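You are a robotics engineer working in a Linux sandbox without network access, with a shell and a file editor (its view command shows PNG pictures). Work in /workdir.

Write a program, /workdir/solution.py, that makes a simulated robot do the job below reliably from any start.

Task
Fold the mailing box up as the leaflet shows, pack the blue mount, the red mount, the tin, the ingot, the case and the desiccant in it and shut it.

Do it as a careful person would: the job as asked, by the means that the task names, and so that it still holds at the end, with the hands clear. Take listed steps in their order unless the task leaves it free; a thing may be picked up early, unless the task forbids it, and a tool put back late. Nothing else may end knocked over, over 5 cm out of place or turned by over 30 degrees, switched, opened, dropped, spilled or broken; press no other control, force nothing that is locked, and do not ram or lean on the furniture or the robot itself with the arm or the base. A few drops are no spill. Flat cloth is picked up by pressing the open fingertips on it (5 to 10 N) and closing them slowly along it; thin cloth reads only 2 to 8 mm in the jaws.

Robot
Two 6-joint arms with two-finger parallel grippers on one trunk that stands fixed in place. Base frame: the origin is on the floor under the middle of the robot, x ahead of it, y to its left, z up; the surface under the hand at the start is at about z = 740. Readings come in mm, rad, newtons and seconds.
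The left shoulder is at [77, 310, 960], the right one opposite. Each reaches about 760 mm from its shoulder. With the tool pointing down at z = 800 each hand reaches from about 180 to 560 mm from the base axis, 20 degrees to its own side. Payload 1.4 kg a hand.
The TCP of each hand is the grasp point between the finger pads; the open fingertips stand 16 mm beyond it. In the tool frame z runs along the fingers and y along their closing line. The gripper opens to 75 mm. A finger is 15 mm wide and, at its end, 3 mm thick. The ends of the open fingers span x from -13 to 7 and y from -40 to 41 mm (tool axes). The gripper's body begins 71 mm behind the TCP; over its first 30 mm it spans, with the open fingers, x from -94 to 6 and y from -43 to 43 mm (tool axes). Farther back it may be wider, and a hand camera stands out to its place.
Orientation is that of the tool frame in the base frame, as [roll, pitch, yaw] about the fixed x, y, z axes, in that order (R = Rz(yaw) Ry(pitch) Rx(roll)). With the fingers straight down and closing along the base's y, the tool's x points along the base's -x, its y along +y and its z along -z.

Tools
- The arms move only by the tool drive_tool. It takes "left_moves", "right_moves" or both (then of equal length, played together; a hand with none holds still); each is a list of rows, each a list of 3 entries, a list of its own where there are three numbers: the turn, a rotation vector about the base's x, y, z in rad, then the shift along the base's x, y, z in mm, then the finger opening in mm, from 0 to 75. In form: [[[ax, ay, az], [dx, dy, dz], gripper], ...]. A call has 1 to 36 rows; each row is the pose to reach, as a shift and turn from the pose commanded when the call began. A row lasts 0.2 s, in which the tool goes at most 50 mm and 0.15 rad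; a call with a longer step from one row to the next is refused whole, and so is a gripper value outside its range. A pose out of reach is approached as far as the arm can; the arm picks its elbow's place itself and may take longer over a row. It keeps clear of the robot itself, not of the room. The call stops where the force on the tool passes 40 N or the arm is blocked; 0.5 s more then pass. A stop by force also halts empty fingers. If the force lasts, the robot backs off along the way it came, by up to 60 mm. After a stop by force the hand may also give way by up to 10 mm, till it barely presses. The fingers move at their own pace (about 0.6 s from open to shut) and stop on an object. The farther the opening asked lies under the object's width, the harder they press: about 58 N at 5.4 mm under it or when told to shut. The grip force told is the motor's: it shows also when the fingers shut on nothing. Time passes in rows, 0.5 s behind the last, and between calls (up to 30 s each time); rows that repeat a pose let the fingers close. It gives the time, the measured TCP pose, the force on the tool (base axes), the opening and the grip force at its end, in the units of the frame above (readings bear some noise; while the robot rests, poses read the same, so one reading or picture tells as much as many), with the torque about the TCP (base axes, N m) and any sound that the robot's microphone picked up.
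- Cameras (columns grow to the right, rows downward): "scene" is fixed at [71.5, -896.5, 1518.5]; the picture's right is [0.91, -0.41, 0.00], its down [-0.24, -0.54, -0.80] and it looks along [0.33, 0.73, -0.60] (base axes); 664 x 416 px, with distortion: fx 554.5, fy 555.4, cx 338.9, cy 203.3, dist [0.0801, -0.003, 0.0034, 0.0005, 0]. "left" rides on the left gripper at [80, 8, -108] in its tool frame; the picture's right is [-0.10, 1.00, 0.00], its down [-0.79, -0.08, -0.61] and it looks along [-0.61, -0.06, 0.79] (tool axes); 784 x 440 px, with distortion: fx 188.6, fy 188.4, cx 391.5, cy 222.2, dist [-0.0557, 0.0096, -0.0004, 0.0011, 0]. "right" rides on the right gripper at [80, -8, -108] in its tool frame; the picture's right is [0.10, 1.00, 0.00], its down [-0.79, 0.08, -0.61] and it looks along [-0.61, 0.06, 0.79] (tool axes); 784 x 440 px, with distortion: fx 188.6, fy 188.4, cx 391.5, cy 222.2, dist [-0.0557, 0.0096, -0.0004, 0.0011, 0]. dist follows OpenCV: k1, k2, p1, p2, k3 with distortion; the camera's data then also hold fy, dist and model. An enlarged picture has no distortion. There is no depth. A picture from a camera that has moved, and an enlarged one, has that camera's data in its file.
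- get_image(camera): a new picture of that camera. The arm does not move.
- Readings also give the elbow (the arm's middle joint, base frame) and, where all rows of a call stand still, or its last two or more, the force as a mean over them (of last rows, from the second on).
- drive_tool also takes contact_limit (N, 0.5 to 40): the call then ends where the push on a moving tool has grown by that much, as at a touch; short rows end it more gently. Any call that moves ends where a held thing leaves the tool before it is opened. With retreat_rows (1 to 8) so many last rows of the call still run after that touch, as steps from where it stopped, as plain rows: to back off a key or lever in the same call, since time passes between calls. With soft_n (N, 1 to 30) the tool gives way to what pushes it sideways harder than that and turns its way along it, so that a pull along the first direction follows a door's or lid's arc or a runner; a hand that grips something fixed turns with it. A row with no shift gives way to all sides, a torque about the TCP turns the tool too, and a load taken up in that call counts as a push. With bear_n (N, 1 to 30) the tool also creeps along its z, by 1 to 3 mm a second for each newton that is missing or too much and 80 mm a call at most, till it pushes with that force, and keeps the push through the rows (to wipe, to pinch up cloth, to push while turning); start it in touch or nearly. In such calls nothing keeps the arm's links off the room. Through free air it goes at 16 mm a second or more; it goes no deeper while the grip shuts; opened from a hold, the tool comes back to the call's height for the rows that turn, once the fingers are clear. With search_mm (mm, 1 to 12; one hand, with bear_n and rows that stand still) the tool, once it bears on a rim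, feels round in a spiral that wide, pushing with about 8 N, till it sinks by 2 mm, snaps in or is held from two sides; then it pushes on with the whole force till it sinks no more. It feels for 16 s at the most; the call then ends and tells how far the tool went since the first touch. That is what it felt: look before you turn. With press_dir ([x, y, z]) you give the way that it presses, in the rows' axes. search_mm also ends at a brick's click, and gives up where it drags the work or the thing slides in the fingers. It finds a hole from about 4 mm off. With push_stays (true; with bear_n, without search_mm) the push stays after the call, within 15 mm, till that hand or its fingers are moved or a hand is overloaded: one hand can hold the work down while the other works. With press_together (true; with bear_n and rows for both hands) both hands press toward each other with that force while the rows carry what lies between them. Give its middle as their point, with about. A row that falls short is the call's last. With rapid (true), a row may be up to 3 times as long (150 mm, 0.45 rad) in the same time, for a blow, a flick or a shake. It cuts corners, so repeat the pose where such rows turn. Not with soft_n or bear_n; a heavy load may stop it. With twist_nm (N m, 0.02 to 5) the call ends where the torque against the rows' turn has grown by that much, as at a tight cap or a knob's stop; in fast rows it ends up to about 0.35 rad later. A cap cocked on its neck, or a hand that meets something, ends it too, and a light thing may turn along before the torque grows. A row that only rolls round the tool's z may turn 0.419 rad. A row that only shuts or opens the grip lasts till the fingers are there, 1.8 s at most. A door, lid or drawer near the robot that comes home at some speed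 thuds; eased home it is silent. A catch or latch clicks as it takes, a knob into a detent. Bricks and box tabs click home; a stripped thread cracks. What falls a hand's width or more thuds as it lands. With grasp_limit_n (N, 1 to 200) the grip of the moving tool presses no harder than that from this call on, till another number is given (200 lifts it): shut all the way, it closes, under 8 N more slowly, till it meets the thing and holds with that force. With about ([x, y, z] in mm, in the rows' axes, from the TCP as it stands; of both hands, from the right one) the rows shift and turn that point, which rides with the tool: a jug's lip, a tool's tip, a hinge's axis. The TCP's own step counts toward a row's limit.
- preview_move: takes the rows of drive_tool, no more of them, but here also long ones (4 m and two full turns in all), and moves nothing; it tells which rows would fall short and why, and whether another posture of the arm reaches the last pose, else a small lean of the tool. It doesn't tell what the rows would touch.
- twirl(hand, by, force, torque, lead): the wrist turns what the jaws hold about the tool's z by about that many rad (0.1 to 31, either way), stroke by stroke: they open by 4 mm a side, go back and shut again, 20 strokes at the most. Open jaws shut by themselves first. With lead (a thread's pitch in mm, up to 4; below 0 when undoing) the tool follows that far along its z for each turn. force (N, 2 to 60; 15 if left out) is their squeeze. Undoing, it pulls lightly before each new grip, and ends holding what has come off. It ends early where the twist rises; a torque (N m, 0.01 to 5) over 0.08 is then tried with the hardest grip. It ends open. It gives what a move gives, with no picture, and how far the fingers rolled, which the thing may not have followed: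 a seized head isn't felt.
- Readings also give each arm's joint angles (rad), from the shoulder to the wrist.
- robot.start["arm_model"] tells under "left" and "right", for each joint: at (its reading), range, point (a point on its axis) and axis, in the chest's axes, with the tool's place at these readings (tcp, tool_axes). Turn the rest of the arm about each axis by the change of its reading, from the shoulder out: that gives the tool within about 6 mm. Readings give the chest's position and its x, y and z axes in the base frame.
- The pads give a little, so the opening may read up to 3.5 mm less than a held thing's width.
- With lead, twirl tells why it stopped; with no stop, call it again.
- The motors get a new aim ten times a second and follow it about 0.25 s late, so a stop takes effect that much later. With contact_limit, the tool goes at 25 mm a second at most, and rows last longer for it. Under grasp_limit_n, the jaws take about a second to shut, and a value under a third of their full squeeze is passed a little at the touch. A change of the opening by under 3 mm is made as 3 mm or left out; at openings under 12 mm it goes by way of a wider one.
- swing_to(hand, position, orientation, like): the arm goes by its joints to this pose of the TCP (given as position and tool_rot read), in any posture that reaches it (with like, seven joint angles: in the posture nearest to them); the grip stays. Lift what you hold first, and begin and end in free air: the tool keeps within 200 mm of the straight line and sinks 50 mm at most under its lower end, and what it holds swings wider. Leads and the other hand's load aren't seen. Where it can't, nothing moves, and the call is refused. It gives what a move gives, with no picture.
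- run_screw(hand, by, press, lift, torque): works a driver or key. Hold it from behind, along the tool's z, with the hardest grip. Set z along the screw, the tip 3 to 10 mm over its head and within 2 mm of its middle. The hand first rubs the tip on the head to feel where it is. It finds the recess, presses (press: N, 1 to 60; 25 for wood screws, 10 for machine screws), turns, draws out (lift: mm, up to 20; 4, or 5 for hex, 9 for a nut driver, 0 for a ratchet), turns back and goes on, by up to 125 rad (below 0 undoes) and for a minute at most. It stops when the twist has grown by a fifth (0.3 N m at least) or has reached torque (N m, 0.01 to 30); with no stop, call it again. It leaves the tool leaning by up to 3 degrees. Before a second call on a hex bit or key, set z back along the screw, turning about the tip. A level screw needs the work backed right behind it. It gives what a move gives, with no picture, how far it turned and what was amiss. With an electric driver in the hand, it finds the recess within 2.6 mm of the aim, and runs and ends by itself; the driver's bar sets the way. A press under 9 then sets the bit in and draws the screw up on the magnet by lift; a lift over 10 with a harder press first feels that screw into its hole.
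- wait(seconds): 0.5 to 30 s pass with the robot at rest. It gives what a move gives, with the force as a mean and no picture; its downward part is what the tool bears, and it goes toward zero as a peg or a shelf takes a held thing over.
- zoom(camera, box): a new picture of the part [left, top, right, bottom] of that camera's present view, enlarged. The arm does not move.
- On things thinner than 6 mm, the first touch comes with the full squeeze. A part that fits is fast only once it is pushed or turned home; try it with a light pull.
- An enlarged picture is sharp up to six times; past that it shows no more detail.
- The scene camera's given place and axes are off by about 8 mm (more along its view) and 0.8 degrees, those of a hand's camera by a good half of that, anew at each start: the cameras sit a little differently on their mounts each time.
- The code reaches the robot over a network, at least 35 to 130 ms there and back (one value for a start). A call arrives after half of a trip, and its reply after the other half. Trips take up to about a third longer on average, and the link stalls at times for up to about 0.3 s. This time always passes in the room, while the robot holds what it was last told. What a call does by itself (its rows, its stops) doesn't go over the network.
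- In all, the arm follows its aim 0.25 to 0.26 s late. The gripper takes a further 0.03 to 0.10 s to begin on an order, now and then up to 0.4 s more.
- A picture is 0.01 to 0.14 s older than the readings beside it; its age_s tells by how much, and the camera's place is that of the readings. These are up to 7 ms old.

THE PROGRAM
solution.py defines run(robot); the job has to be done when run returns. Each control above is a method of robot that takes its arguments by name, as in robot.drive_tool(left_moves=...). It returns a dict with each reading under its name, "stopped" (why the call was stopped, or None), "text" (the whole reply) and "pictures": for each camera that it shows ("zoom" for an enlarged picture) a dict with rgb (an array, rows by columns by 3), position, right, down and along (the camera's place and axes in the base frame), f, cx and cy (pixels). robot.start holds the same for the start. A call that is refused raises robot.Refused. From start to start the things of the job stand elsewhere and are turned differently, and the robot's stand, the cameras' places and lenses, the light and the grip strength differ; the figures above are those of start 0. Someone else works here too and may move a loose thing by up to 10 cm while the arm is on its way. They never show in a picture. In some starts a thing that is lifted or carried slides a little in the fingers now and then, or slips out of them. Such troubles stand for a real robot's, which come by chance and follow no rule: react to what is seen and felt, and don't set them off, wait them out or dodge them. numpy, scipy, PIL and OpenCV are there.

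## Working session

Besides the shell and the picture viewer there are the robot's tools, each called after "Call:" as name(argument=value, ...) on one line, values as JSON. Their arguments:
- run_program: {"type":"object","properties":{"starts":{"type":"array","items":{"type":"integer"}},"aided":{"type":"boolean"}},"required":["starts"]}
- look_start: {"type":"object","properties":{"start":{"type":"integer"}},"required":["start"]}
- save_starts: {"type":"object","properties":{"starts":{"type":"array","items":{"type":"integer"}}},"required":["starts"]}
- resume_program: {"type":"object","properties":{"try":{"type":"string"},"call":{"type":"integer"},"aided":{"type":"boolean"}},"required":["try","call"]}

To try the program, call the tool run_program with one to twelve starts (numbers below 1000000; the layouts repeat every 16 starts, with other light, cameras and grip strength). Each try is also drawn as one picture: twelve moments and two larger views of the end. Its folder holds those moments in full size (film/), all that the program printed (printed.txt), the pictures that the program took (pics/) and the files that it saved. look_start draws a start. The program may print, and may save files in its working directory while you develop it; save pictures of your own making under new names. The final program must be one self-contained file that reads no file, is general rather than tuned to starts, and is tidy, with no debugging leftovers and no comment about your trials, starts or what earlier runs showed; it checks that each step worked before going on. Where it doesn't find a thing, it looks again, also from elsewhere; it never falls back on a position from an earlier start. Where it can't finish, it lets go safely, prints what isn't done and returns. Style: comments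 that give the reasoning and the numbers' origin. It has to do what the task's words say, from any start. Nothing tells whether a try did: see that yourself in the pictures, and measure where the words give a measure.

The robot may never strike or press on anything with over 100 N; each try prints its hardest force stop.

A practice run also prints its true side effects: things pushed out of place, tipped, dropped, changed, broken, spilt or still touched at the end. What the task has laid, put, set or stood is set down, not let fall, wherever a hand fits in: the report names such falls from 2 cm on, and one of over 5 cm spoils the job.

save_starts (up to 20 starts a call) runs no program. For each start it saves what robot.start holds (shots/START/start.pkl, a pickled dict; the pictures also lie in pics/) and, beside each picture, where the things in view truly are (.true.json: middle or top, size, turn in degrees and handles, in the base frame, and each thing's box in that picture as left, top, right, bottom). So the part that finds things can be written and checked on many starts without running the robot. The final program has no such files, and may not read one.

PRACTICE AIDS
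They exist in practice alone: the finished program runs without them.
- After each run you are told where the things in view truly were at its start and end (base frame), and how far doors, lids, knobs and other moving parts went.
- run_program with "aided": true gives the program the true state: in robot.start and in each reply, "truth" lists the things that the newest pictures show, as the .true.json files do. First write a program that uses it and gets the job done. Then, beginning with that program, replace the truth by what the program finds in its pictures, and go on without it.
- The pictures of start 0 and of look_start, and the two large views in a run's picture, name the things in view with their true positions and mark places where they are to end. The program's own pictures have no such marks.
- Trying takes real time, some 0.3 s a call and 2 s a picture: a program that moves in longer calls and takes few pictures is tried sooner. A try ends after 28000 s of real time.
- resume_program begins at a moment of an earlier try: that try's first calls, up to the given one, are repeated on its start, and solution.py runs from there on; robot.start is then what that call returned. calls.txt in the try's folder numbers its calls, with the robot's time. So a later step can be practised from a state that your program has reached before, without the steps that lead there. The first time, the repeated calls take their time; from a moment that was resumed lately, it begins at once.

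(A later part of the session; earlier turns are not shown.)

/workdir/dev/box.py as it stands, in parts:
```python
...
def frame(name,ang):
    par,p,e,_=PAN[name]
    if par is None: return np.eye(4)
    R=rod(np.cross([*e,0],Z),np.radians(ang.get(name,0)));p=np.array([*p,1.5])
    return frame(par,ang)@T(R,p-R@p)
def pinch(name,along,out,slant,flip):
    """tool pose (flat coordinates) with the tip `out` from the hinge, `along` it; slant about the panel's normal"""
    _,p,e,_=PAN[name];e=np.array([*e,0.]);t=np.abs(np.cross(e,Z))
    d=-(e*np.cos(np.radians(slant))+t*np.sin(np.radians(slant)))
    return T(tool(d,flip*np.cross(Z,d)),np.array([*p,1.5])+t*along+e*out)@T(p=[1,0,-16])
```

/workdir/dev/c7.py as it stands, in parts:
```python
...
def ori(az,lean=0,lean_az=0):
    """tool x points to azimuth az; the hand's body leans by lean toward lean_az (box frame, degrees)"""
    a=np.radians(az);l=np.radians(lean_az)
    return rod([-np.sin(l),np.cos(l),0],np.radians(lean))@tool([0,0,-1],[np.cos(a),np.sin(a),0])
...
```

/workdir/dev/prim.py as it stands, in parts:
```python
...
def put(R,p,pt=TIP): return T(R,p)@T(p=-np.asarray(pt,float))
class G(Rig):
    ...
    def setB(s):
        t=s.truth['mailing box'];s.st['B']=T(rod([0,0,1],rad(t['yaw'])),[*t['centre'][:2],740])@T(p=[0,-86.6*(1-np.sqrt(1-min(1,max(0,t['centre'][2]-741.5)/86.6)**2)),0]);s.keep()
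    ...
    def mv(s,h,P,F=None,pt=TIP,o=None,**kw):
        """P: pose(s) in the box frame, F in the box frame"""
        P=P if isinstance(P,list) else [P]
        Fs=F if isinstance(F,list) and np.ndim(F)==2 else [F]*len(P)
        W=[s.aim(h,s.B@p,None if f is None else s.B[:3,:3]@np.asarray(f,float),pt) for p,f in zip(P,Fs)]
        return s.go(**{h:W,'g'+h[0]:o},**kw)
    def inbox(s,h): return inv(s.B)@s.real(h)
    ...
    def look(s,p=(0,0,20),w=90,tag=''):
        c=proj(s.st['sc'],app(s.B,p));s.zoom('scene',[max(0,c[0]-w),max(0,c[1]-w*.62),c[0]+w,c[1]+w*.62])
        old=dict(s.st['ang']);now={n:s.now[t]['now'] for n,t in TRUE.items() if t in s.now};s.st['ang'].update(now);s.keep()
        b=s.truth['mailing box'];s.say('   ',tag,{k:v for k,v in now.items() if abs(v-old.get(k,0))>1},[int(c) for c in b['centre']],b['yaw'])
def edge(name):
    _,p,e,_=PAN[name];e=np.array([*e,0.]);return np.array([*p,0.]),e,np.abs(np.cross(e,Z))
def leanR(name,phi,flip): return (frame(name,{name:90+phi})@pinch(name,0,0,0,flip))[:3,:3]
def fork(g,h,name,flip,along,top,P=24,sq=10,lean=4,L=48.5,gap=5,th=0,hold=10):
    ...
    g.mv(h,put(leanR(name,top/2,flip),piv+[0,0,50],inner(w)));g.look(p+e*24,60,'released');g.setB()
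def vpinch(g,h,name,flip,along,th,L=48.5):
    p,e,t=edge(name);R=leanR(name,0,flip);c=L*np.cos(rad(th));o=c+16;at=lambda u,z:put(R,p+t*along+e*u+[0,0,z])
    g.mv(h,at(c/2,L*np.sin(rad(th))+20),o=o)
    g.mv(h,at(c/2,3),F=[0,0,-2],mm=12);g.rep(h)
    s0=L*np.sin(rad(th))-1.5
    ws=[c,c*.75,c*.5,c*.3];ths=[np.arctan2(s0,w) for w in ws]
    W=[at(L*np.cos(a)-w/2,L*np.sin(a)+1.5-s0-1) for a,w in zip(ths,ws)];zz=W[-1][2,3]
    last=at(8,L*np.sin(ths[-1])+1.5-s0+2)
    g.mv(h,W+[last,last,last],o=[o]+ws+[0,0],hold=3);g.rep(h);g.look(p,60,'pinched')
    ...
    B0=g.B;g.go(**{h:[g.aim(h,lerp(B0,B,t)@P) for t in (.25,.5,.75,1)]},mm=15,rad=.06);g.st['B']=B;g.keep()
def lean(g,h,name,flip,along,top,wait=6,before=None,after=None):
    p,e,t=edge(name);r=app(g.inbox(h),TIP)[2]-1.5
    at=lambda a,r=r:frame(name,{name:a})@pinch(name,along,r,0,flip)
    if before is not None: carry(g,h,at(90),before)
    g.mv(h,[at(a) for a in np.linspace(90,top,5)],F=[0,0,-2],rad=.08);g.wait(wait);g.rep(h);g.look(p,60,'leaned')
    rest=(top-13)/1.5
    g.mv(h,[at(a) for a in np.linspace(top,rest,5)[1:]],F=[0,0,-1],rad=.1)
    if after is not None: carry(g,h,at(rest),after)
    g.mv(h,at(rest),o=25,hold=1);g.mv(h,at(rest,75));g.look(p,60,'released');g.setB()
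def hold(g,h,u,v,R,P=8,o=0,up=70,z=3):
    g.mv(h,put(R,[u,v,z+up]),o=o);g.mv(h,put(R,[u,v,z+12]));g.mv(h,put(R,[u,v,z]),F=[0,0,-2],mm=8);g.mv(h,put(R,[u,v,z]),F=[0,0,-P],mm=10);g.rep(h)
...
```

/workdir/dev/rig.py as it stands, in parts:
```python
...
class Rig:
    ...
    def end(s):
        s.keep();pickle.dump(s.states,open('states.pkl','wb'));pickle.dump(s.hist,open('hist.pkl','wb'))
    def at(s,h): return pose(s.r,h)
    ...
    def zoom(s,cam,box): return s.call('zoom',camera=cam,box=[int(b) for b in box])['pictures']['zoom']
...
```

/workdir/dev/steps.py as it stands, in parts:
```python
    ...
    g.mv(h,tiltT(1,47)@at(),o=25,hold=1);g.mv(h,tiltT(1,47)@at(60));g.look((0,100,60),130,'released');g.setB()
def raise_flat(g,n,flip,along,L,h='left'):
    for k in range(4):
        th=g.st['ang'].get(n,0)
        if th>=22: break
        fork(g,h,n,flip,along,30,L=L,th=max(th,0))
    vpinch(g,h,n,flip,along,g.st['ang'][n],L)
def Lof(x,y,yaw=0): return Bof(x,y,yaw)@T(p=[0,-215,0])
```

```bash
cd /workdir; cat dev/plan.py dev/cam.py dev/flat.py dev/mont.py; cat tmp/s8.py; cat tmp/cal2.py
```

```text
from rig import *
from scipy.spatial import cKDTree
S7=pickle.load(open('/workdir/shots/7/start.pkl','rb'));K={h:Kin(S7['arm_model'][h]) for h in H}
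def boxpts(a,b,st=8):
    return np.stack(np.meshgrid(*[np.linspace(a[i],b[i],max(2,int((b[i]-a[i])/st)+1)) for i in range(3)]),-1).reshape(-1,3)
_c={}
def hand(o):
    if o in _c: return _c[o]
    f=[]
    for z in np.linspace(16,-71,14):
        w=np.interp(-z,[-16,-3,3,15,30,50,71],[3,6,8,12,18,26,28]);xl=np.interp(-z,[-16,5,35,62,71],[-7,-22,-45,-88,-88])
        for sg in (1,-1): f.append(boxpts([xl,0,z],[6,w,z])*[1,sg,1]+[0,sg*o/2,0])
    f+=[boxpts([-96,-44,-95],[8,44,-71],12),boxpts([72,-21,-135],[100,21,-100],12),boxpts([-20,-8,-125],[72,8,-112],12)]
    f.append(np.array([[-44+30*np.cos(a),30*np.sin(a),z] for a in np.linspace(0,6.28,14) for z in np.linspace(-95,-200,9)]))
    _c[o]=np.vstack(f);return _c[o]
def app(M,P): return P@M[:3,:3].T+M[:3,3]
def arm(h,M,q=None):
    if q is None:
        b=np.array([60,300 if h=='left' else -300]);q=np.array([-np.arctan2(M[1,3]-b[1],M[0,3]-b[0]),.8,1.3,1.,1.57,0])
    q,e=K[h].ik(M,q,60);_,Q,A=K[h].fk(q,True)
    L=lambda a,b,n,r:np.c_[a+np.linspace(0,1,n)[:,None]*(b-a),np.full(n,r)]
    w=app(M,np.array([-44,0,-166.]))
    S=np.vstack([L(Q[1],Q[2],8,45),L(Q[2],Q[3],12,53),L(Q[3]-A[3]*30,Q[3]+A[3]*30,3,42),L(w-A[4]*30,w+A[4]*30,3,52)])
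    mg=np.minimum(q-K[h].lim[:,0],K[h].lim[:,1]-q).min()
    return dict(q=q,e=e,S=S,M=M,mg=np.degrees(mg))
def clear(a,b,oa=0,ob=0):
    A,B=a['S'],b['S'];d=(np.linalg.norm(A[:,None,:3]-B[None,:,:3],axis=2)-A[:,None,3]-B[None,:,3]).min()
    ha,hb=cKDTree(app(a['M'],hand(oa))),cKDTree(app(b['M'],hand(ob)))
    d=min(d,(ha.query(B[:,:3])[0]-B[:,3]).min()+5,(hb.query(A[:,:3])[0]-A[:,3]).min()+5)
    return d,ha.query(hb.data)[0].min()-4
def ori(az,lean=0,lean_az=0):
    a=np.radians(az);l=np.radians(lean_az)
    return rod([-np.sin(l),np.cos(l),0],np.radians(lean))@tool([0,0,-1],[np.cos(a),np.sin(a),0])
def place(B,p,R,pt=(-1,0,16)): return B@T(R,p)@T(p=-np.array(pt,float))
from box import *
import cv2
def pdist(P,name,M):
    L=app(inv(M),P);poly=np.array(PAN[name][3],float);a=poly;b=np.roll(poly,-1,0);d=b-a
    w=L[:,None,:2]-a;t=np.clip((w*d).sum(2)/(d*d).sum(1),0,1);e=np.linalg.norm(w-t[...,None]*d,axis=2).min(1)
    cr=(((a[:,1]>L[:,None,1])!=(b[:,1]>L[:,None,1]))&(L[:,None,0]<d[:,0]*(L[:,None,1]-a[:,1])/(d[:,1]+1e-9)+a[:,0])).sum(1)%2
    return np.hypot(np.where(cr,0,e),L[:,2]-1.5)-1.5
def room(a,o,B,ang,skip=(),far=False):
    P=hand(o)
    if far: P=P[P[:,2]<-20]
    P=app(a['M'],P);c={n:pdist(P,n,B@frame(n,ang)).min() for n in PAN if n not in skip}
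    c['table']=min(P[:,2].min()-740,(a['S'][:,2]-a['S'][:,3]).min()-740)
    k=min(c,key=c.get);return c[k],k
def Bof(x,y,yaw=0): return T(rod([0,0,1],np.radians(yaw)),[x,y,740])
def path(h,Gs):
    q=None;out=[]
    for G in Gs:
        a=arm(h,G,q)
        if q is None and a['e']>1:
            for j6 in (-1.5,1.5):
                b=np.array([60,300 if h=='left' else -300]);a2=arm(h,G,np.array([-np.arctan2(G[1,3]-b[1],G[0,3]-b[0]),.8,1.3,1.,1.57,j6]))
                if a2['e']<a['e']: a=a2
        out.append(a);q=a['q']
        if a['e']>1: return None
    return out
def wristx(a): return min(app(a['M'],np.array([-44,0,-166.]))[0],app(a['M'],np.array([-44,0,-240.]))[0]+10,app(a['M'],np.array([88,0,-118.]))[0]+25)
import cv2,numpy as np,json
def load(f):
    j=json.load(open(f[:-3]+'json')); j['rgb']=cv2.imread(f)[:,:,::-1].copy()
    for k in ('position','right','down','along'): j[k]=np.array(j[k],float)
    return j
def proj(p,P):
    R=np.array([p['right'],p['down'],p['along']]); q=(np.asarray(P,float)-p['position'])@R.T
    x=q[...,0]/q[...,2];y=q[...,1]/q[...,2]
    if 'dist' in p:
        k1,k2,p1,p2,k3=p['dist'];r2=x*x+y*y;s=1+r2*(k1+r2*(k2+r2*k3))
        x,y=x*s+2*p1*x*y+p2*(r2+2*x*x),y*s+p1*(r2+2*y*y)+2*p2*x*y
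    return np.stack([p['cx']+p['f']*x,p['cy']+p.get('fy',p['f'])*y],-1)
from cam import *
from kin import *
from scipy.ndimage import map_coordinates
from scipy.optimize import least_squares
half=[(0,-184),(36,-184),(37,-187),(69,-187),(70,-184),(90.5,-184),(93,-141),(93,-134.7),(97.5,-134.7),None,(99.5,-140),(134,-140),(143,-119),(143,-83.3),(145,-83.3),(145,83.3),(143,83.3),(143,119),(134,140),(99.5,140),None,(95,139),(106,146),(121,164),(133,184),(133,275),(92.7,290),(92.7,297.6),(87.5,297.6),(76,337),(0,337)]
def samples(step=4):
    P=[];N=[];I=[]
    for sg in (1,-1):
        for i,(a,b) in enumerate(zip(half,half[1:])):
            if a is None or b is None: continue
            a=np.array(a,float);b=np.array(b,float);L=np.linalg.norm(b-a)
            if L<8: continue
            d=(b-a)/L
            for t in np.arange(3,L-2.9,step):
                p=a+d*t;P.append([sg*p[0],p[1],3]);N.append([sg*d[1],-d[0],0]);I.append(i)
    return np.array(P),np.array(N),np.array(I)
def camT(p): return T(Rot.from_matrix(np.array([p['right'],p['down'],p['along']]).T).as_matrix(),p['position'])
def setT(p,C):
    q=dict(p);q['right'],q['down'],q['along']=C[:3,:3].T;q['position']=C[:3,3];return q
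def app(M,P): return P@M[:3,:3].T+M[:3,3]
def fit(p,B,rs=(25,14,8,4,3)):
    P,N,I=samples();W=app(B,P);Wn=app(B,P+N);C=camT(p)
    im=cv2.GaussianBlur(p['rgb'].astype(np.float32),(0,0),.7);bl=im[...,2];dark=cv2.dilate(cv2.morphologyEx((im.max(2)<55).astype(np.uint8),cv2.MORPH_OPEN,np.ones((5,5))),np.ones((7,7)))
    for r in rs:
        q=setT(p,C);a=proj(q,W);tg=proj(q,W+np.cross([0,0,1],Wn-W))-a;n=np.c_[tg[:,1],-tg[:,0]];n/=np.linalg.norm(n,axis=1)[:,None];n*=np.sign(((proj(q,Wn)-a)*n).sum(1))[:,None]
        c=(W-C[:3,3])@C[:3,:3];ok=(c[:,2]>20)&(np.hypot(c[:,0],c[:,1])<2.2*c[:,2])&(a>5).all(1)&(a<np.array(bl.shape[::-1])-5).all(1)
        s=np.arange(-r-1,r+1.01,.25);X=a[:,None]+s[None,:,None]*n[:,None]
        v=map_coordinates(bl,[X[...,1],X[...,0]],order=1);d=map_coordinates(dark,[X[...,1],X[...,0]],order=0)
        gr=(v[:,:-8]-v[:,8:])*(d[:,4:-4]==0);k=gr.argmax(1);ok&=gr.max(1)>20
        tgt=a+s[4:-4][k][:,None]*n
        def upd(x): return C@T(rv(x[:3]/200),x[3:])
        f=lambda x:((proj(setT(p,upd(x)),W[ok])-tgt[ok])*n[ok]).sum(1)
        o=least_squares(lambda x:np.r_[f(x),x*.02],np.zeros(6),loss='cauchy',f_scale=max(.4,r/6));res=f(o.x);C=upd(o.x)
    mmpp=1/np.abs(((proj(q,Wn)-a)*n).sum(1))
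    return C,res,ok,I,mmpp
import cv2,numpy as np,glob,sys
run,pat,cols,w=sys.argv[1],sys.argv[2],int(sys.argv[3]),int(sys.argv[4])
f=sorted(glob.glob(f'/workdir/runs/{run}*/{pat}'))
if len(sys.argv)>5: f=eval('f['+sys.argv[5]+']') if ':' in sys.argv[5] else [f[int(i)] for i in sys.argv[5].split(',')]
h=int(w*.62);ims=[]
for n in f:
    im=cv2.imread(n);s=min(w/im.shape[1],h/im.shape[0]);im=cv2.resize(im,None,fx=s,fy=s,interpolation=cv2.INTER_AREA if s<1 else cv2.INTER_CUBIC)
    o=np.zeros((h,w,3),np.uint8);o[:im.shape[0],:im.shape[1]]=im[:h,:w];cv2.putText(o,n.split('/')[-1][:-4],(4,16),0,.55,(0,255,255),2);ims.append(o)
while len(ims)%cols: ims.append(ims[0]*0)
cv2.imwrite('/workdir/tmp/m0.png',np.vstack([np.hstack(ims[i:i+cols]) for i in range(0,len(ims),cols)]))
import sys;sys.path.insert(0,'/workdir/dev')
from plan import *
from prim import put,leanR,edge,TIP,tiltT
from multiprocessing import Pool
ang={n:90 for n in PAN if 'side' in n or 'ear' in n or n in('front wall','wall top','inner wall')}
def walk(h,Gs):
    p=path(h,Gs[:1])
    if p is None: return []
    for G in Gs[1:]:
        a=arm(h,G,p[-1]['q'])
        if a['e']>1: break
        p.append(a)
    return p
def foot(B):
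    P=app(B,np.array([[u,v,0] for u in (-98,98) for v in (-60,337)]+[[u,v,0] for u in (-133,133) for v in (184,275)]));return round(P[:,0].max()),round(P[:,1].min()),round(app(B,np.array([0,100,0]))[0])
def job(k):
    name,x,y,yaw=k;B=Bof(x,y,yaw)@T(p=[0,-215,0]);p,e,t=edge(name);fk=[];ln=[]
    for flip in (1,-1):
        P=walk('left',[B@put(leanR(name,f,flip),p+t*10+e*10+[0,0,3]) for f in (-4,12,30)])
        if len(P)==3: fk.append((round(min(a['mg'] for a in P)),round(min(map(wristx,P))),flip))
        for sl in (-30,-15,0,15,30):
            A=[90,120,140,148,154];P=walk('left',[B@frame(name,{name:a})@pinch(name,10,20,sl,flip) for a in A])
            if len(P)<4: continue
            rm=min(room(a,3,B,{name:t_},skip=(name,),far=True)[0] for a,t_ in zip(P,A))
            if rm>0 and min(map(wristx,P))>225: ln.append((A[len(P)-1],round(min(a['mg'] for a in P[:4])),round(rm),flip,sl))
    return k,foot(B),fk,sorted(ln,key=lambda l:-l[1])[:2]
K_=[('near wing',x,y,yaw) for x,y,yaw in ((400,350,0),(400,300,20),(400,240,25),(380,480,-20),(400,480,-30),(400,550,-10),(400,550,-25),(370,550,0))]+[('far wing',x,y,0) for x,y in ((370,350),(400,350),(370,450))]+[('flap',x,y,0) for x,y in ((370,350),(400,350),(370,450))]
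with Pool(2) as p:
    for r in p.map(job,K_): print(*r)
def tj(k):
    x,y,yaw=k;B=Bof(x,y,yaw);o=[]
    for n in ('near side','far side'):
     for flip in (1,-1):
      for sl in (0,-12,-24):
       for al in (0,45):
        A=[0,20,40,60,70,80,85,90];P=walk('left',[B@tiltT(1,a)@frame(n,ang)@pinch(n,al,24,sl,flip) for a in A]);b=0
        for p,a in zip(P,A):
            if p['mg']<6 or wristx(p)<225 or room(p,3,B@tiltT(1,a),{**ang,'back wall':a},skip=(n,))[0]<2: break
            b=a
        o.append((b,n,flip,sl,al))
    return k,sorted(o)[::-1][:4]
with Pool(2) as p:
    for r in p.map(tj,[(400,139,0),(370,139,0),(370,139,-20),(400,139,-20),(400,200,0),(400,200,20)]): print(*r)
import sys,glob,pickle;sys.path.insert(0,'dev')
from flat import *
from rig import pose
out=pickle.load(open('tmp/cal7.pkl','rb'));s=pickle.load(open('shots/7/start.pkl','rb'))
np.set_printoptions(precision=2,suppress=True,linewidth=200)
for h in ('left','right'):
    k=Kin(s['arm_model'][h]);X=inv(pose(s,h))@camT(s['pictures'][h]);D=[(r,C) for c,r,C in out if c==h]
    print('fk vs reading',np.array([k.fk(np.array(r[h+'_joint angles'])[J])[:3,3]-r[h+'_position'] for r,C in D]).std(0))
    def model(x,r):
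        q=np.array(r[h+'_joint angles'])[J];M,P,A=k.fk(q,True)
        ms=[(1.5,(P[1]+P[2])/2,2),(1.0,(P[2]+P[3])/2,3),(.4,P[4],4),(.9,(M@[-44,0,-100,1])[:3],6)]
        tau=np.array([sum(m*9.81e-3*np.cross(c-P[i],[0,0,-1])@A[i] for m,c,n in ms if i<n) for i in range(6)])
        dq=np.radians(x[:6])+np.radians(np.r_[0,x[12:16],0])*tau
        Mt=k.fk(q+dq)@inv(M)@pose(r,h)
        return T(rv(np.radians(x[16:19])),x[19:22])@Mt@X@T(rv(np.radians(x[6:9])),x[9:12])
    def res(x):
        o=[]
        for r,C in D:
            E=inv(inv(X).dot(np.eye(4)))@np.eye(4)
            A=model(x,r)@inv(X);Bm=C@inv(X)
            o.append(np.r_[Bm[:3,3]-A[:3,3],np.degrees(tov(Bm[:3,:3]@A[:3,:3].T))])
        return np.array(o)
    for name,sg in (('off',[3]*6+[.5]*3+[3]*3+[1e-3]*4+[1e-3]*6),('+sag',[3]*6+[.5]*3+[3]*3+[.3,.3,1,1]+[1e-3]*6),('+base',[3]*6+[.5]*3+[3]*3+[.3,.3,1,1]+[.5]*3+[5]*3)):
        o=least_squares(lambda x:np.r_[(res(x)/[.7,.7,.7,.2,.2,.2]).ravel(),x/sg],np.zeros(22))
        print(h,name,o.x,'\n  rms',np.sqrt((res(o.x)**2).mean(0)))
    print(res(o.x))
    pickle.dump(o.x,open(f'tmp/cal7_{h}.pkl','wb'))
```

View /workdir/tmp/leaflet.png

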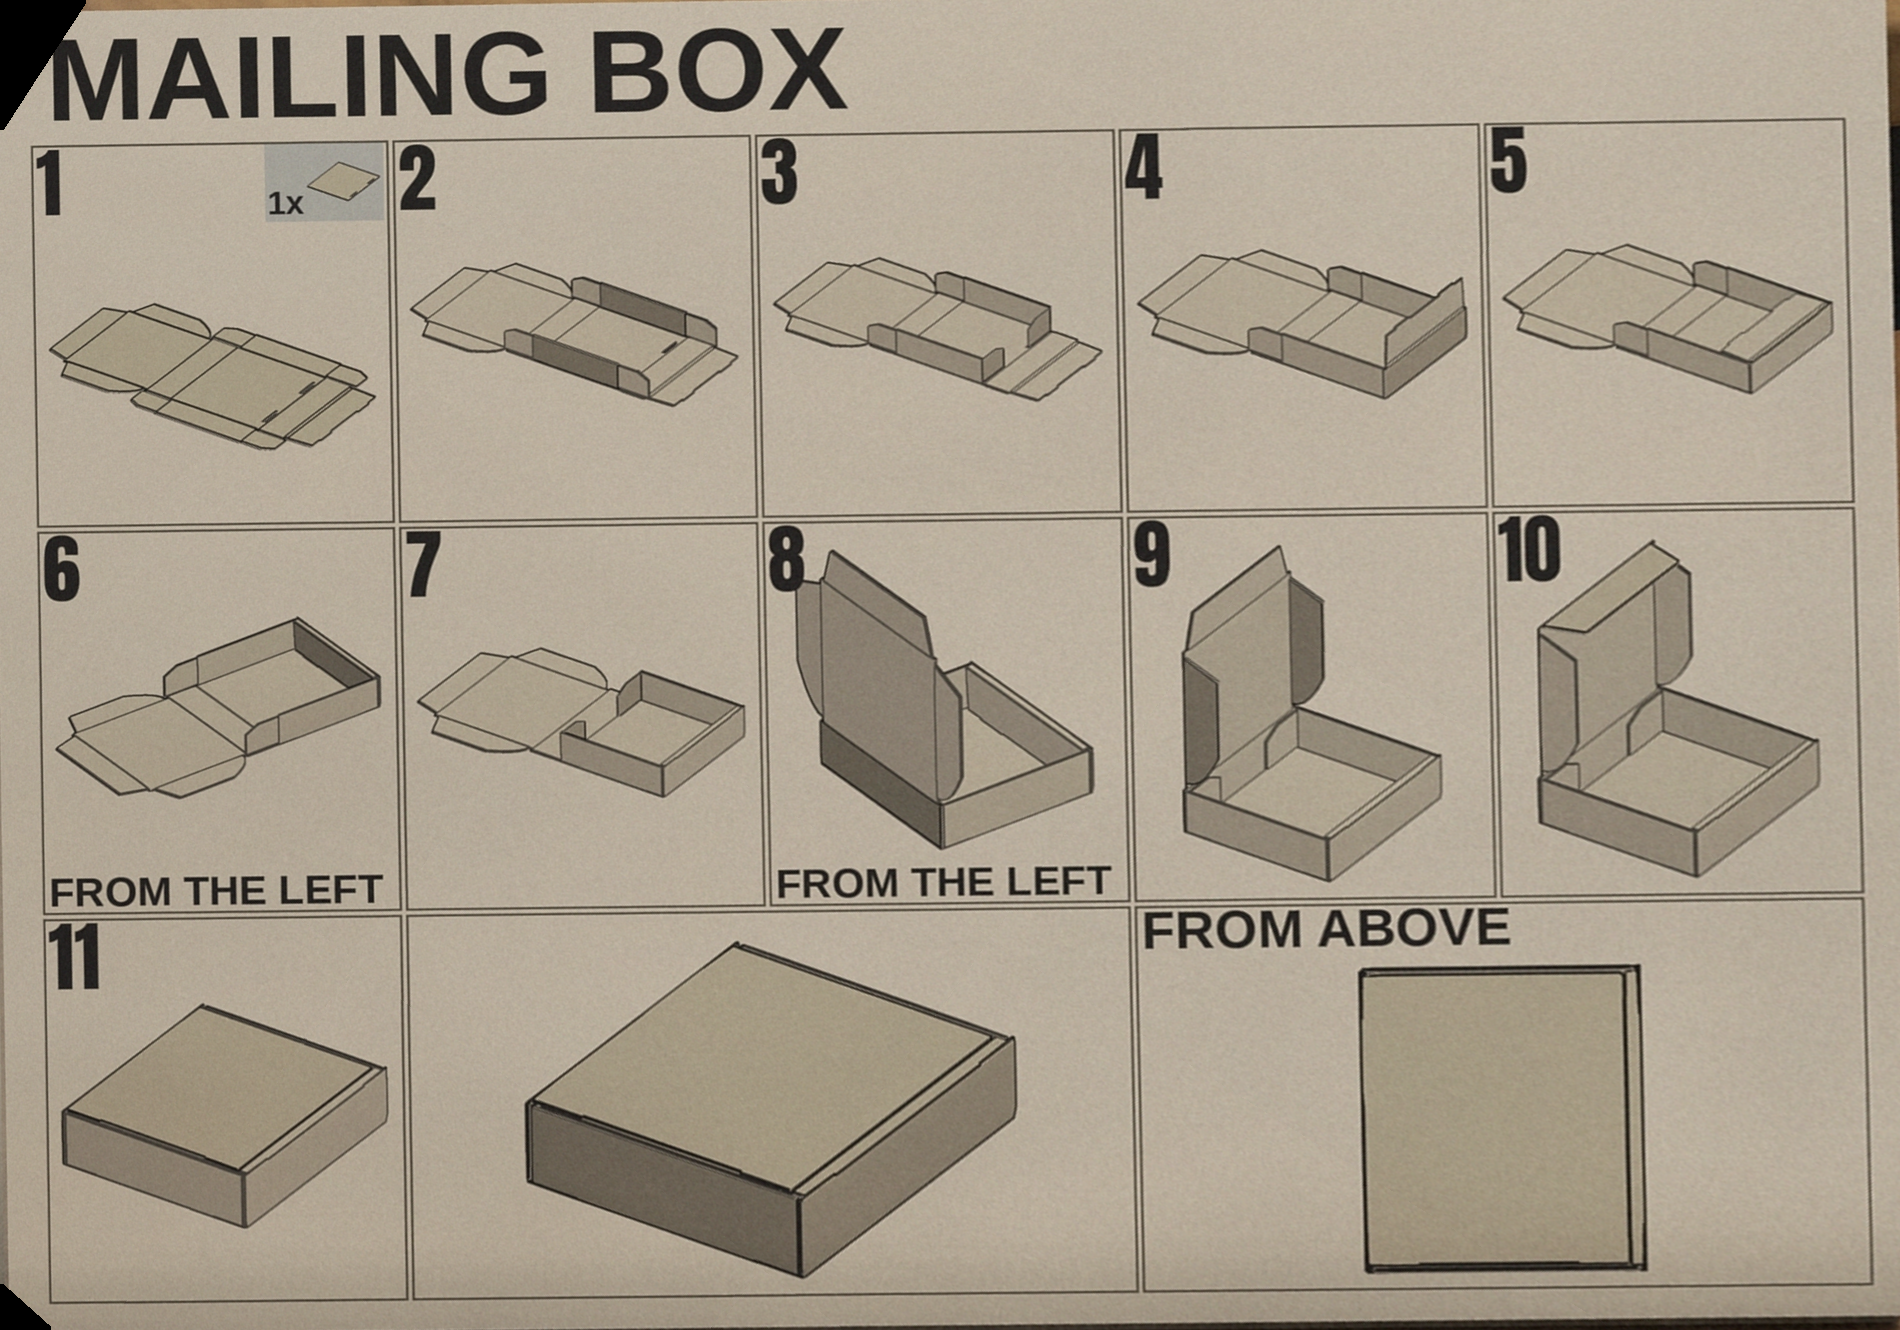

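View /workdir/start0/pics/000_scene.png

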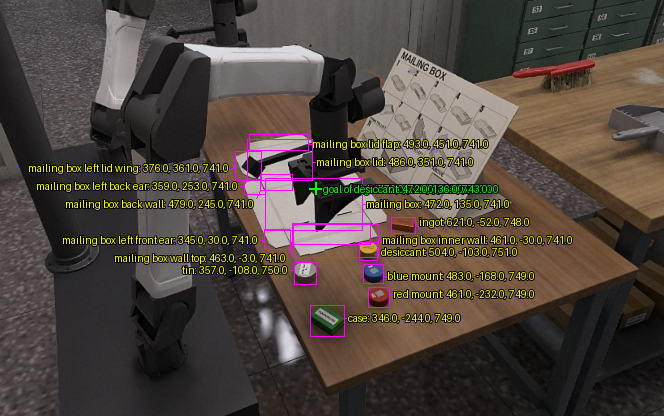

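```bash
cd /workdir; python3 - <<'E'
import re
s=open('dev/prim.py').read()
s=s.replace("def leanR(name,phi,flip): return (frame(name,{name:90+phi})@pinch(name,0,0,0,flip))[:3,:3]","def leanR(name,phi,flip,sl=0): return (frame(name,{name:90+phi})@pinch(name,0,0,sl,flip))[:3,:3]")
s=s.replace("def vpinch(g,h,name,flip,along,th,L=48.5):\n    p,e,t=edge(name);R=leanR(name,0,flip)","def vpinch(g,h,name,flip,along,th,L=48.5,sl=0):\n    p,e,t=edge(name);R=leanR(name,0,flip,sl)")
s=s.replace("def lean(g,h,name,flip,along,top,wait=6,before=None,after=None):","def lean(g,h,name,flip,along,top,wait=6,before=None,after=None,sl=0):").replace("frame(name,{name:a})@pinch(name,along,r,0,flip)","frame(name,{name:a})@pinch(name,along,r,sl,flip)")
open('dev/prim.py','w').write(s)
s=open('dev/steps.py').read()
s=s.replace("def raise_flat(g,n,flip,along,L,h='left'):","def raise_flat(g,n,flip,along,L,h='left',sl=0):").replace("vpinch(g,h,n,flip,along,g.st['ang'][n],L)","vpinch(g,h,n,flip,along,g.st['ang'][n],L,sl)")
open('dev/steps.py','w').write(s)
E
cat > dev/exp.py <<'E'
from steps import *
def run(robot):
    g=G(robot,('049',305))
    try: main(g)
    except Short: pass
    finally: g.end()
def main(g):
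    g.mv('left',put(ori(180),[40,220,150]));g.look((0,200,40),130);g.setB()
    raise_flat(g,'near wing',-1,10,40.5,sl=-15);lean(g,'left','near wing',-1,10,150,sl=-15,before=Lof(400,480,-30),after=Lof(390,380,0))
    g.mv('left',put(ori(180),[0,260,170]));g.look((0,200,40),130);g.setB()
    raise_flat(g,'flap',-1,0,39.4);lean(g,'left','flap',-1,0,156)
    g.mv('left',put(ori(180),[0,300,200]));g.look((0,200,40),130);g.setB()
E
```

```text
(no output)
```

Call:
resume_program(try="049_start7", call=305, aided=true)

```text
start 7: the program crashed; ended at 573 s after 9 calls; force stops 0; side effects: rt box lid is still touched; picture: runs/050_start7/film.png
truly, at the start (base frame, mm): mailing box middle [468.0, 92.0, 741.0], turned -3.0 degrees; blue mount middle [373.0, -186.0, 749.0], turned -61.0 degrees; mailing box inside top [468.0, 94.0, 743.0], turned -3.0 degrees; red mount middle [502.0, -272.0, 749.0], turned -158.0 degrees; tin middle [481.0, -377.0, 750.0], turned 49.0 degrees; ingot middle [696.0, -197.0, 748.0], turned -62.0 degrees; case middle [607.0, -236.0, 749.0], turned 175.0 degrees; desiccant middle [401.0, -302.0, 751.0], turned 25.0 degrees; mailing box left front ear middle [342.0, -14.0, 741.0], turned to -0.0 degrees (shut 90.0, open 0.0); mailing box left side middle [348.0, 99.0, 741.0], turned to 0.0 degrees (shut 90.0, open 0.0); mailing box left back ear middle [354.0, 209.0, 741.0], turned to 0.0 degrees (shut 90.0, open 0.0); mailing box front wall middle [463.0, -18.0, 741.0], turned to -0.0 degrees (shut 90.0, open 0.0); mailing box wall top middle [461.0, -45.0, 741.0], turned to -0.0 degrees (shut 90.0, open 0.0); mailing box inner wall middle [460.0, -72.0, 741.0], turned to 0.0 degrees (shut 90.0, open 0.0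); mailing box back wall middle [474.0, 203.0, 741.0], turned to -0.0 degrees (shut 90.0, open 0.0); mailing box left lid wing middle [369.0, 317.0, 741.0], turned to 0.0 degrees (shut 90.0, open 0.0)
truly, at the end (base frame, mm): mailing box middle [329.0, 175.0, 783.0], turned -4.0 degrees; blue mount middle [373.0, -186.0, 749.0], turned -61.0 degrees; mailing box inside top [329.0, 177.0, 783.0], turned -4.0 degrees; red mount middle [502.0, -272.0, 749.0], turned -158.0 degrees; tin middle [481.0, -377.0, 750.0], turned 49.0 degrees; ingot middle [696.0, -197.0, 748.0], turned -62.0 degrees; case middle [607.0, -236.0, 749.0], turned 175.0 degrees; desiccant middle [401.0, -302.0, 751.0], turned 25.0 degrees; mailing box lid middle [344.0, 380.0, 741.0], turned to 0.1 degrees (shut 90.0, open 0.0); mailing box left lid wing middle [234.0, 391.0, 741.0], turned to -1.5 degrees (shut 90.0, open 0.0); mailing box lid flap middle [351.0, 481.0, 742.0], turned to 0.5 degrees (shut 90.0, open 0.0); mailing box back wall middle [336.0, 275.0, 741.0], turned to 28.5 degrees (shut 90.0, open 0.0); mailing box left back ear middle [265.0, 268.0, 763.0], turned to 82.4 degrees (shut 90.0, open 0.0); mailing box right lid wing middle [436.0, 376.0, 760.0], turned to 89.1 degrees (shut 90.0, open 0.0); mailing box right back ear middle [405.0, 257.0, 763.0], turned to 83.9 degrees (shut 90.0, open 0.0); mailing box left side middle [233.0, 194.0, 804.0], turned to 88.7 degrees (shut 90.0, open 0.0)
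truly, parts that move: mailing box left front ear turns from 90 (shut) to 0 (open) degrees: -0 at the start, -0 to 89.6 on the way, 89.6 at the end; mailing box left side turns from 90 (shut) to 0 (open) degrees: 0 at the start, 0 to 88.7 on the way, 88.7 at the end; mailing box left back ear turns from 90 (shut) to 0 (open) degrees: 0 at the start, -7.1 to 142.4 on the way, 82.4 at the end; mailing box front wall turns from 90 (shut) to 0 (open) degrees: -0 at the start, -0 to 89.5 on the way, 89.5 at the end; mailing box wall top turns from 90 (shut) to 0 (open) degrees: -0 at the start, -0 to 80.5 on the way, 80.5 at the end; mailing box inner wall turns from 90 (shut) to 0 (open) degrees: 0 at the start, 0 to 98.5 on the way, 98.5 at the end; mailing box back wall turns from 90 (shut) to 0 (open) degrees: -0 at the start, -0.1 to 82.9 on the way, 28.5 at the end; mailing box left lid wing turns from 90 (shut) to 0 (open) degrees: 0 at the start, -6.8 to 0.4 on the way, -1.5 at the end
Traceback (most recent call last):
  File "solution.py", line 5, in run
    exp.run(robot)
    ~~~~~~~^^^^^^^
  File "/workdir/dev/exp.py", line 4, in run
    try: main(g)
         ~~~~^^^
  File "/workdir/dev/exp.py", line 9, in main
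    raise_flat(g,'near wing',-1,10,40.5,sl=-15);lean(g,'left','near wing',-1,10,150,sl=-15,before=Lof(400,480,-30),after=Lof(390,380,0))
    ~~~~~~~~~~^^^^^^^^^^^^^^^^^^^^^^^^^^^^^^^^^
  File "/workdir/dev/steps.py", line 71, in raise_flat
    fork(g,h,n,flip,along,30,L=L,th=max(th,0))
    ~~~~^^^^^^^^^^^^^^^^^^^^^^^^^^^^^^^^^^^^^^
  File "/workdir/dev/prim.py", line 56, in fork
    g.look(p+e*24,60,f'{top}')
    ~~~~~~^^^^^^^^^^^^^^^^^^^^
  File "/workdir/dev/prim.py", line 36, in look
    c=proj(s.st['sc'],app(s.B,p));s.zoom('scene',[max(0,c[0]-w),max(0,c[1]-w*.62),c[0]+w,c[1]+w*.62])
                                  ~~~~~~^^^^^^^^^^^^^^^^^^^^^^^^^^^^^^^^^^^^^^^^^^^^^^^^^^^^^^^^^^^^^
  File "/workdir/dev/rig.py", line 65, in zoom
    def zoom(s,cam,box): return s.call('zoom',camera=cam,box=[int(b) for b in box])['pictures']['zoom']
                                ~~~~~~^^^^^^^^^^^^^^^^^^^^^^^^^^^^^^^^^^^^^^^^^^^^^
  File "/workdir/dev/rig.py", line 22, in call
    r=getattr(s.robot,name)(**k);s.n+=1
Refused: 437 is not a number from 0 to 416
```

```bash
cd /workdir; grep -v '] go' runs/050*/log.txt | grep -v ' tip ' | cut -c1-220; python3 dev/mont.py 050 'pics/*zoom.png' 4 400 -16:
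```

```text
[307]      {'back wall': 30.1} [325, 161, 741] -9.0
```

View /workdir/tmp/m0.png

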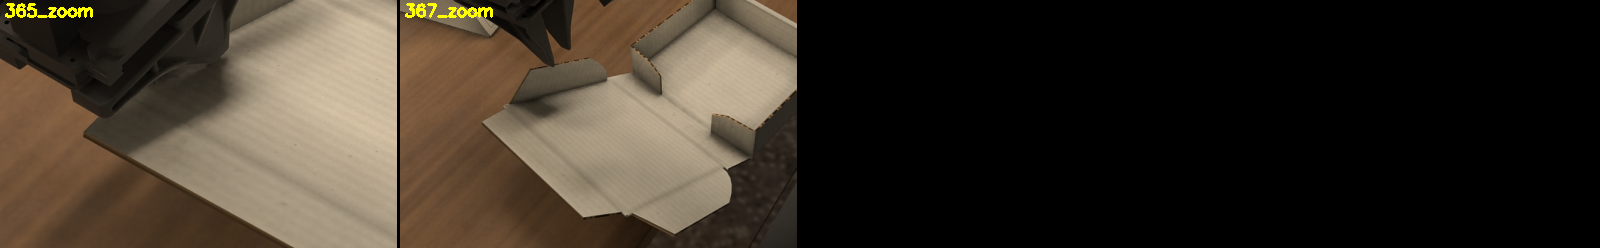

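```bash
cd /workdir; tail -32 runs/049*/log.txt | cut -c1-200; python3 - <<'E'
s=open('dev/prim.py').read()
s=s.replace("s.zoom('scene',[max(0,c[0]-w),max(0,c[1]-w*.62),c[0]+w,c[1]+w*.62])","c=np.clip(c,[w,w*.62],[663-w,415-w*.62]);s.zoom('scene',[c[0]-w,c[1]-w*.62,c[0]+w,c[1]+w*.62])")
s=s.replace("g.mv(h,at(rest),o=25,hold=1);g.mv(h,at(rest,75));g.look(p,60,'released');g.setB()\ndef hold","g.mv(h,at(rest),o=25,hold=1);g.mv(h,at(rest,up));g.look(p,60,'released');g.setB()\ndef hold").replace("before=None,after=None,sl=0):","before=None,after=None,sl=0,up=75):")
open('dev/prim.py','w').write(s)
E
```

```text
[280]     tip left [ 75.  228.    2.7] o 0.0 grip 0.1 [ 75.  228.    2.7]
[281]     30 {'near back ear': 82.1, 'far side': 89.5, 'far back ear': 84.4, 'front wall': 89.5, 'back wall': 27.4, 'far wing': 8.8} [402, 145, 781] 0.0
[282] go l at[491.5 361.9 771.1] err[46.4  5.9 34. ] [  0.3 -10.7  -0.2] F[4.8, -0.9, 3.9] o74.5 
[283] go l at[459.8 358.3 799.1] err[-1.4  1.5 -3.2] [-0.8  0.4  0.2] F[2.1, 1.2, -3.5] o75.0 
[284]     released {'near back ear': 82.1, 'far side': 89.5, 'far back ear': 84.3, 'front wall': 89.5, 'back wall': 27.1, 'far wing': 8.8} [393, 136, 761] 2.0
[285] go l at[486.4 359.5 786.6] err[-0.2  1.   1.6] [-0.4 -0.3  0.1] F[-2.3, 0.4, 2.7] o75.0 
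[286] go l at[487.6 359.9 758.3] err[1.2 0.3 9.9] [-0.3 -0.4  0. ] F[7.1, 3.2, 2.5] o74.8 
[287] go l at[487.4 361.8 755.2] err[ 3.5 -8.8 63.8] [-4.  -0.4 -0.8] F[-7.4, -0.4, 25.5] o74.1 
[287]     tip left [ 63.8 228.6   4.1] o 74.1 grip 0.0 [138.7 228.   -0.1]
[288] go l at[494.3 362.1 754.4] err[10.4 -8.5 63. ] [-4.  -1.6 -0.7] F[0.7, 0.4, 23.6] o57.3 
[288]     tip left [ 79.8 228.6   2.5] o 57.3 grip 13.9 [137.  228.3   0.4]
[289] go l at[494.3 362.1 754.4] err[10.4 -8.5 63. ] [-4.  -1.6 -0.7] F[0.6, 0.5, 24.3] o57.3 
[289]     tip left [ 79.8 228.6   2.5] o 57.3 grip 13.6 [137.  228.3   0.4]
[290] go l at[475.1 361.3 759.1] err[100.5  11.7  66. ] [ -0.3 -21.9   1. ] F[2.1, -0.4, 20.4] o50.2 
[290]     tip left [ 72.2 227.8   1.5] o 50.2 grip 6.7 [115.9 227.9  26.2]
[291]     30 {'near back ear': 82.0, 'far side': 89.4, 'far back ear': 84.3, 'front wall': 89.5, 'back wall': 26.5, 'far wing': 53.9} [395, 144, 780] 1.0
[292] go l at[490.1 362.8 770.6] err[27.8  5.  20.7] [ 0.6 -6.3  0. ] F[-0.6, -1.1, 3.6] o74.6 
[293] go l at[477.9 358.1 804.6] err[-1.3 -0.4 -4.2] [-0.4  0.1  0.2] F[-8.0, -2.2, -0.2] o75.0 
[294]     released {'near back ear': 82.0, 'far side': 89.4, 'far back ear': 84.3, 'wall top': 80.5, 'back wall': 26.0, 'lid': -1.7, 'far wing': 25.8} [393, 134, 755] 2.0
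[295] go l at[495.  359.3 791.7] err[-1.6  1.3  1.5] [-0.1 -0.2  0. ] F[-13.3, -0.8, 1.4] o53.0 
[296] go l at[494.6 359.6 757.1] err[1.5 0.9 7.4] [-0.2 -0.5  0. ] F[2.9, 1.7, 3.9] o53.0 
[296]     tip left [109.  226.6   4.5] o 53.0 grip 0.3
[297] go l at[485.8 357.7 780.9] err[-0.5 -0.   7.5] [-0.1  0.1 -0.1] F[1.3, 0.8, 3.5] o2.7 
[297]     tip left [ 99.9 225.   28.3] o 2.7 grip 14.0
[298]     pinched {'near back ear': 81.9, 'far side': 89.4, 'far back ear': 84.2, 'front wall': 89.5, 'back wall': 27.0, 'far wing': 87.8} [402, 140, 781] 2.0
[299] go l at[448.6 359.1 750.2] err[ 9.8  2.7 12.8] [ 0.9 -3.  -0.1] F[2.5, 0.1, 3.8] o2.6 
[300]     tip left [ 70.6 226.   15.1] o 2.6 grip 12.6
[301]     leaned {'near side': 88.7, 'near back ear': 81.9, 'far side': 89.4, 'far back ear': 84.1, 'back wall': 27.4, 'far wing': 151.5} [397, 141, 781] 2.0
[302] go l at[477.1 358.2 781.4] err[2.2 0.5 3.8] [-0.4 -0.9  0.3] F[-4.5, -1.1, -0.5] o2.6 
[303] go l at[477.5 358.  781.6] err[0.8 0.6 1.3] [-0.2 -0.5  0.1] F[-2.3, 0.4, 0.5] o24.7 
[304] go l at[475.1 357.7 825.9] err[ 0.3  0.4 -2.6] [-0.3 -0.   0.1] F[1.1, 0.5, -1.1] o24.5 
[305]     released {'near back ear': 82.0, 'far side': 89.4, 'far back ear': 84.1, 'wall top': 80.5, 'back wall': 27.2, 'lid': -1.7, 'far wing': 89.2} [399, 132, 743] 3.0
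```

```bash
cd /workdir; cat > dev/exp.py <<'E'
from steps import *
def run(robot):
    g=G(robot,('049',305))
    try: main(g)
    except Short: pass
    finally: g.end()
def main(g):
    g.mv('left',T(p=[0,0,80])@g.inbox('left'));g.look((0,200,40),130);g.setB()
    g.mv('left',put(ori(180),[-100,220,150]));
    raise_flat(g,'near wing',-1,10,40.5,sl=-15);lean(g,'left','near wing',-1,10,150,sl=-15,before=Lof(400,480,-30),after=Lof(390,380,0),up=150)
    g.mv('left',put(ori(180),[0,260,190]));g.look((0,200,40),130);g.setB()
    raise_flat(g,'flap',-1,0,39.4);lean(g,'left','flap',-1,0,156,up=170)
    g.mv('left',put(ori(180),[0,300,220]));g.look((0,200,40),130);g.setB()
E
```

```text
(no output)
```

Call:
resume_program(try="049_start7", call=305, aided=true)

```text
start 7: the program ran to its end; ended at 694 s after 70 calls; force stops 0; side effects: none; picture: runs/051_start7/film.png
truly, at the start (base frame, mm): mailing box middle [468.0, 92.0, 741.0], turned -3.0 degrees; blue mount middle [373.0, -186.0, 749.0], turned -61.0 degrees; mailing box inside top [468.0, 94.0, 743.0], turned -3.0 degrees; red mount middle [502.0, -272.0, 749.0], turned -158.0 degrees; tin middle [481.0, -377.0, 750.0], turned 49.0 degrees; ingot middle [696.0, -197.0, 748.0], turned -62.0 degrees; case middle [607.0, -236.0, 749.0], turned 175.0 degrees; desiccant middle [401.0, -302.0, 751.0], turned 25.0 degrees; mailing box left front ear middle [342.0, -14.0, 741.0], turned to -0.0 degrees (shut 90.0, open 0.0); mailing box left side middle [348.0, 99.0, 741.0], turned to 0.0 degrees (shut 90.0, open 0.0); mailing box left back ear middle [354.0, 209.0, 741.0], turned to 0.0 degrees (shut 90.0, open 0.0); mailing box front wall middle [463.0, -18.0, 741.0], turned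 to -0.0 degrees (shut 90.0, open 0.0); mailing box wall top middle [461.0, -45.0, 741.0], turned to -0.0 degrees (shut 90.0, open 0.0); mailing box inner wall middle [460.0, -72.0, 741.0], turned to 0.0 degrees (shut 90.0, open 0.0); mailing box back wall middle [474.0, 203.0, 741.0], turned to -0.0 degrees (shut 90.0, open 0.0); mailing box left lid wing middle [369.0, 317.0, 741.0], turned to 0.0 degrees (shut 90.0, open 0.0)
truly, at the end (base frame, mm): mailing box middle [404.0, 181.0, 741.0], turned 0.0 degrees; blue mount middle [373.0, -186.0, 749.0], turned -61.0 degrees; mailing box inside top [404.0, 183.0, 743.0], turned 0.0 degrees; red mount middle [502.0, -272.0, 749.0], turned -158.0 degrees; tin middle [481.0, -377.0, 750.0], turned 49.0 degrees; ingot middle [696.0, -197.0, 748.0], turned -62.0 degrees; case middle [607.0, -236.0, 749.0], turned 175.0 degrees; desiccant middle [401.0, -302.0, 751.0], turned 25.0 degrees; mailing box lid flap middle [403.0, 446.0, 863.0], turned to 81.0 degrees (shut 90.0, open 0.0); mailing box lid middle [404.0, 381.0, 805.0], turned to -1.0 degrees (shut 90.0, open 0.0); mailing box left lid wing middle [311.0, 375.0, 823.0], turned to 87.2 degrees (shut 90.0, open 0.0); mailing box right lid wing middle [498.0, 375.0, 822.0], turned to 83.9 degrees (shut 90.0, open 0.0); mailing box back wall middle [404.0, 289.0, 754.0], turned to 29.8 degrees (shut 90.0, open 0.0); mailing box wall top middle [405.0, 98.0, 790.0], turned to 80.6 degrees (shut 90.0, open 0.0); mailing box left back ear middle [334.0, 268.0, 766.0], turned to 82.4 degrees (shut 90.0, open 0.0); mailing box right back ear middle [474.0, 268.0, 766.0], turned to 83.5 degrees (shut 90.0, open 0.0)
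truly, parts that move: mailing box left front ear turns from 90 (shut) to 0 (open) degrees: -0 at the start, -0 to -0 on the way, -0 at the end; mailing box left side turns from 90 (shut) to 0 (open) degrees: 0 at the start, 0 to 88.7 on the way, 88.7 at the end; mailing box left back ear turns from 90 (shut) to 0 (open) degrees: 0 at the start, 0 to 82.4 on the way, 82.4 at the end; mailing box front wall turns from 90 (shut) to 0 (open) degrees: -0 at the start, -0 to 89.5 on the way, 89.5 at the end; mailing box wall top turns from 90 (shut) to 0 (open) degrees: -0 at the start, -0 to 80.6 on the way, 80.6 at the end; mailing box inner wall turns from 90 (shut) to 0 (open) degrees: 0 at the start, 0 to 0 on the way, 0 at the end; mailing box back wall turns from 90 (shut) to 0 (open) degrees: -0 at the start, -0 to 29.8 on the way, 29.8 at the end; mailing box left lid wing turns from 90 (shut) to 0 (open) degrees: 0 at the start, 0 to 148.4 on the way, 87.2 at the end
```

```bash
cd /workdir; grep -v '] go' runs/051*/log.txt | grep -v ' tip ' | cut -c1-220; python3 dev/mont.py 051 'pics/*zoom.png' 4 400 -16:
```

```text
[307]      {} [399, 132, 741] 3.0
[315]     30 {'lid': 0.0, 'near wing': 8.0} [397, 142, 781] 4.0
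[318]     released {'lid': -1.6} [400, 133, 759] 3.0
[325]     30 {'lid': 0.0, 'near wing': 14.5} [398, 142, 781] 4.0
[328]     released {'lid': -1.6} [399, 133, 758] 4.0
[335]     30 {'lid': 0.1, 'near wing': 61.3} [399, 141, 781] 5.0
[338]     released {'lid': -1.7, 'near wing': 30.6} [400, 132, 753] 5.0
[342]     pinched {'lid': -0.0, 'near wing': 86.7} [407, 137, 781] 5.0
[343] UNREACH left [-71.  225.   13.9] 2 [-17.6  76.3  56.   88.  143.2  52.5]
[346]     leaned {'near wing': 148.4} [298, 298, 782] -30.0
[351]     released {'lid': -1.4, 'near wing': 87.3} [396, 163, 741] 0.0
[353]      {} [396, 163, 741] 0.0
[360]     30 {'lid': -0.1, 'flap': 52.8} [396, 175, 781] 0.0
[363]     released {'lid': -1.6, 'flap': 25.1} [396, 166, 760] 0.0
[367]     pinched {'lid': -0.0, 'flap': 81.3} [399, 174, 781] 0.0
[370]     leaned {'far wing': 83.9, 'flap': 155.0} [407, 171, 782] 2.0
[374]     released {'back wall': 29.8, 'flap': 81.0} [404, 181, 741] 0.0
[374] UNREACH left [  0. 300. 220.] 18 [-24.2  40.9  50.6  88.   90.7 -24.6]
[375] SHORT 
left hand out of reach, approached as far as the arm can: row 2 (row 2: joint 4 at its end (1 is at the shoulder); short by 8.0 mm and 0.017 rad)
right_position: [371.4, -175.2, 898.4]
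right_tool_rot: [2.946, 0.279, -2.273]
right_contact_force: [-0.
```

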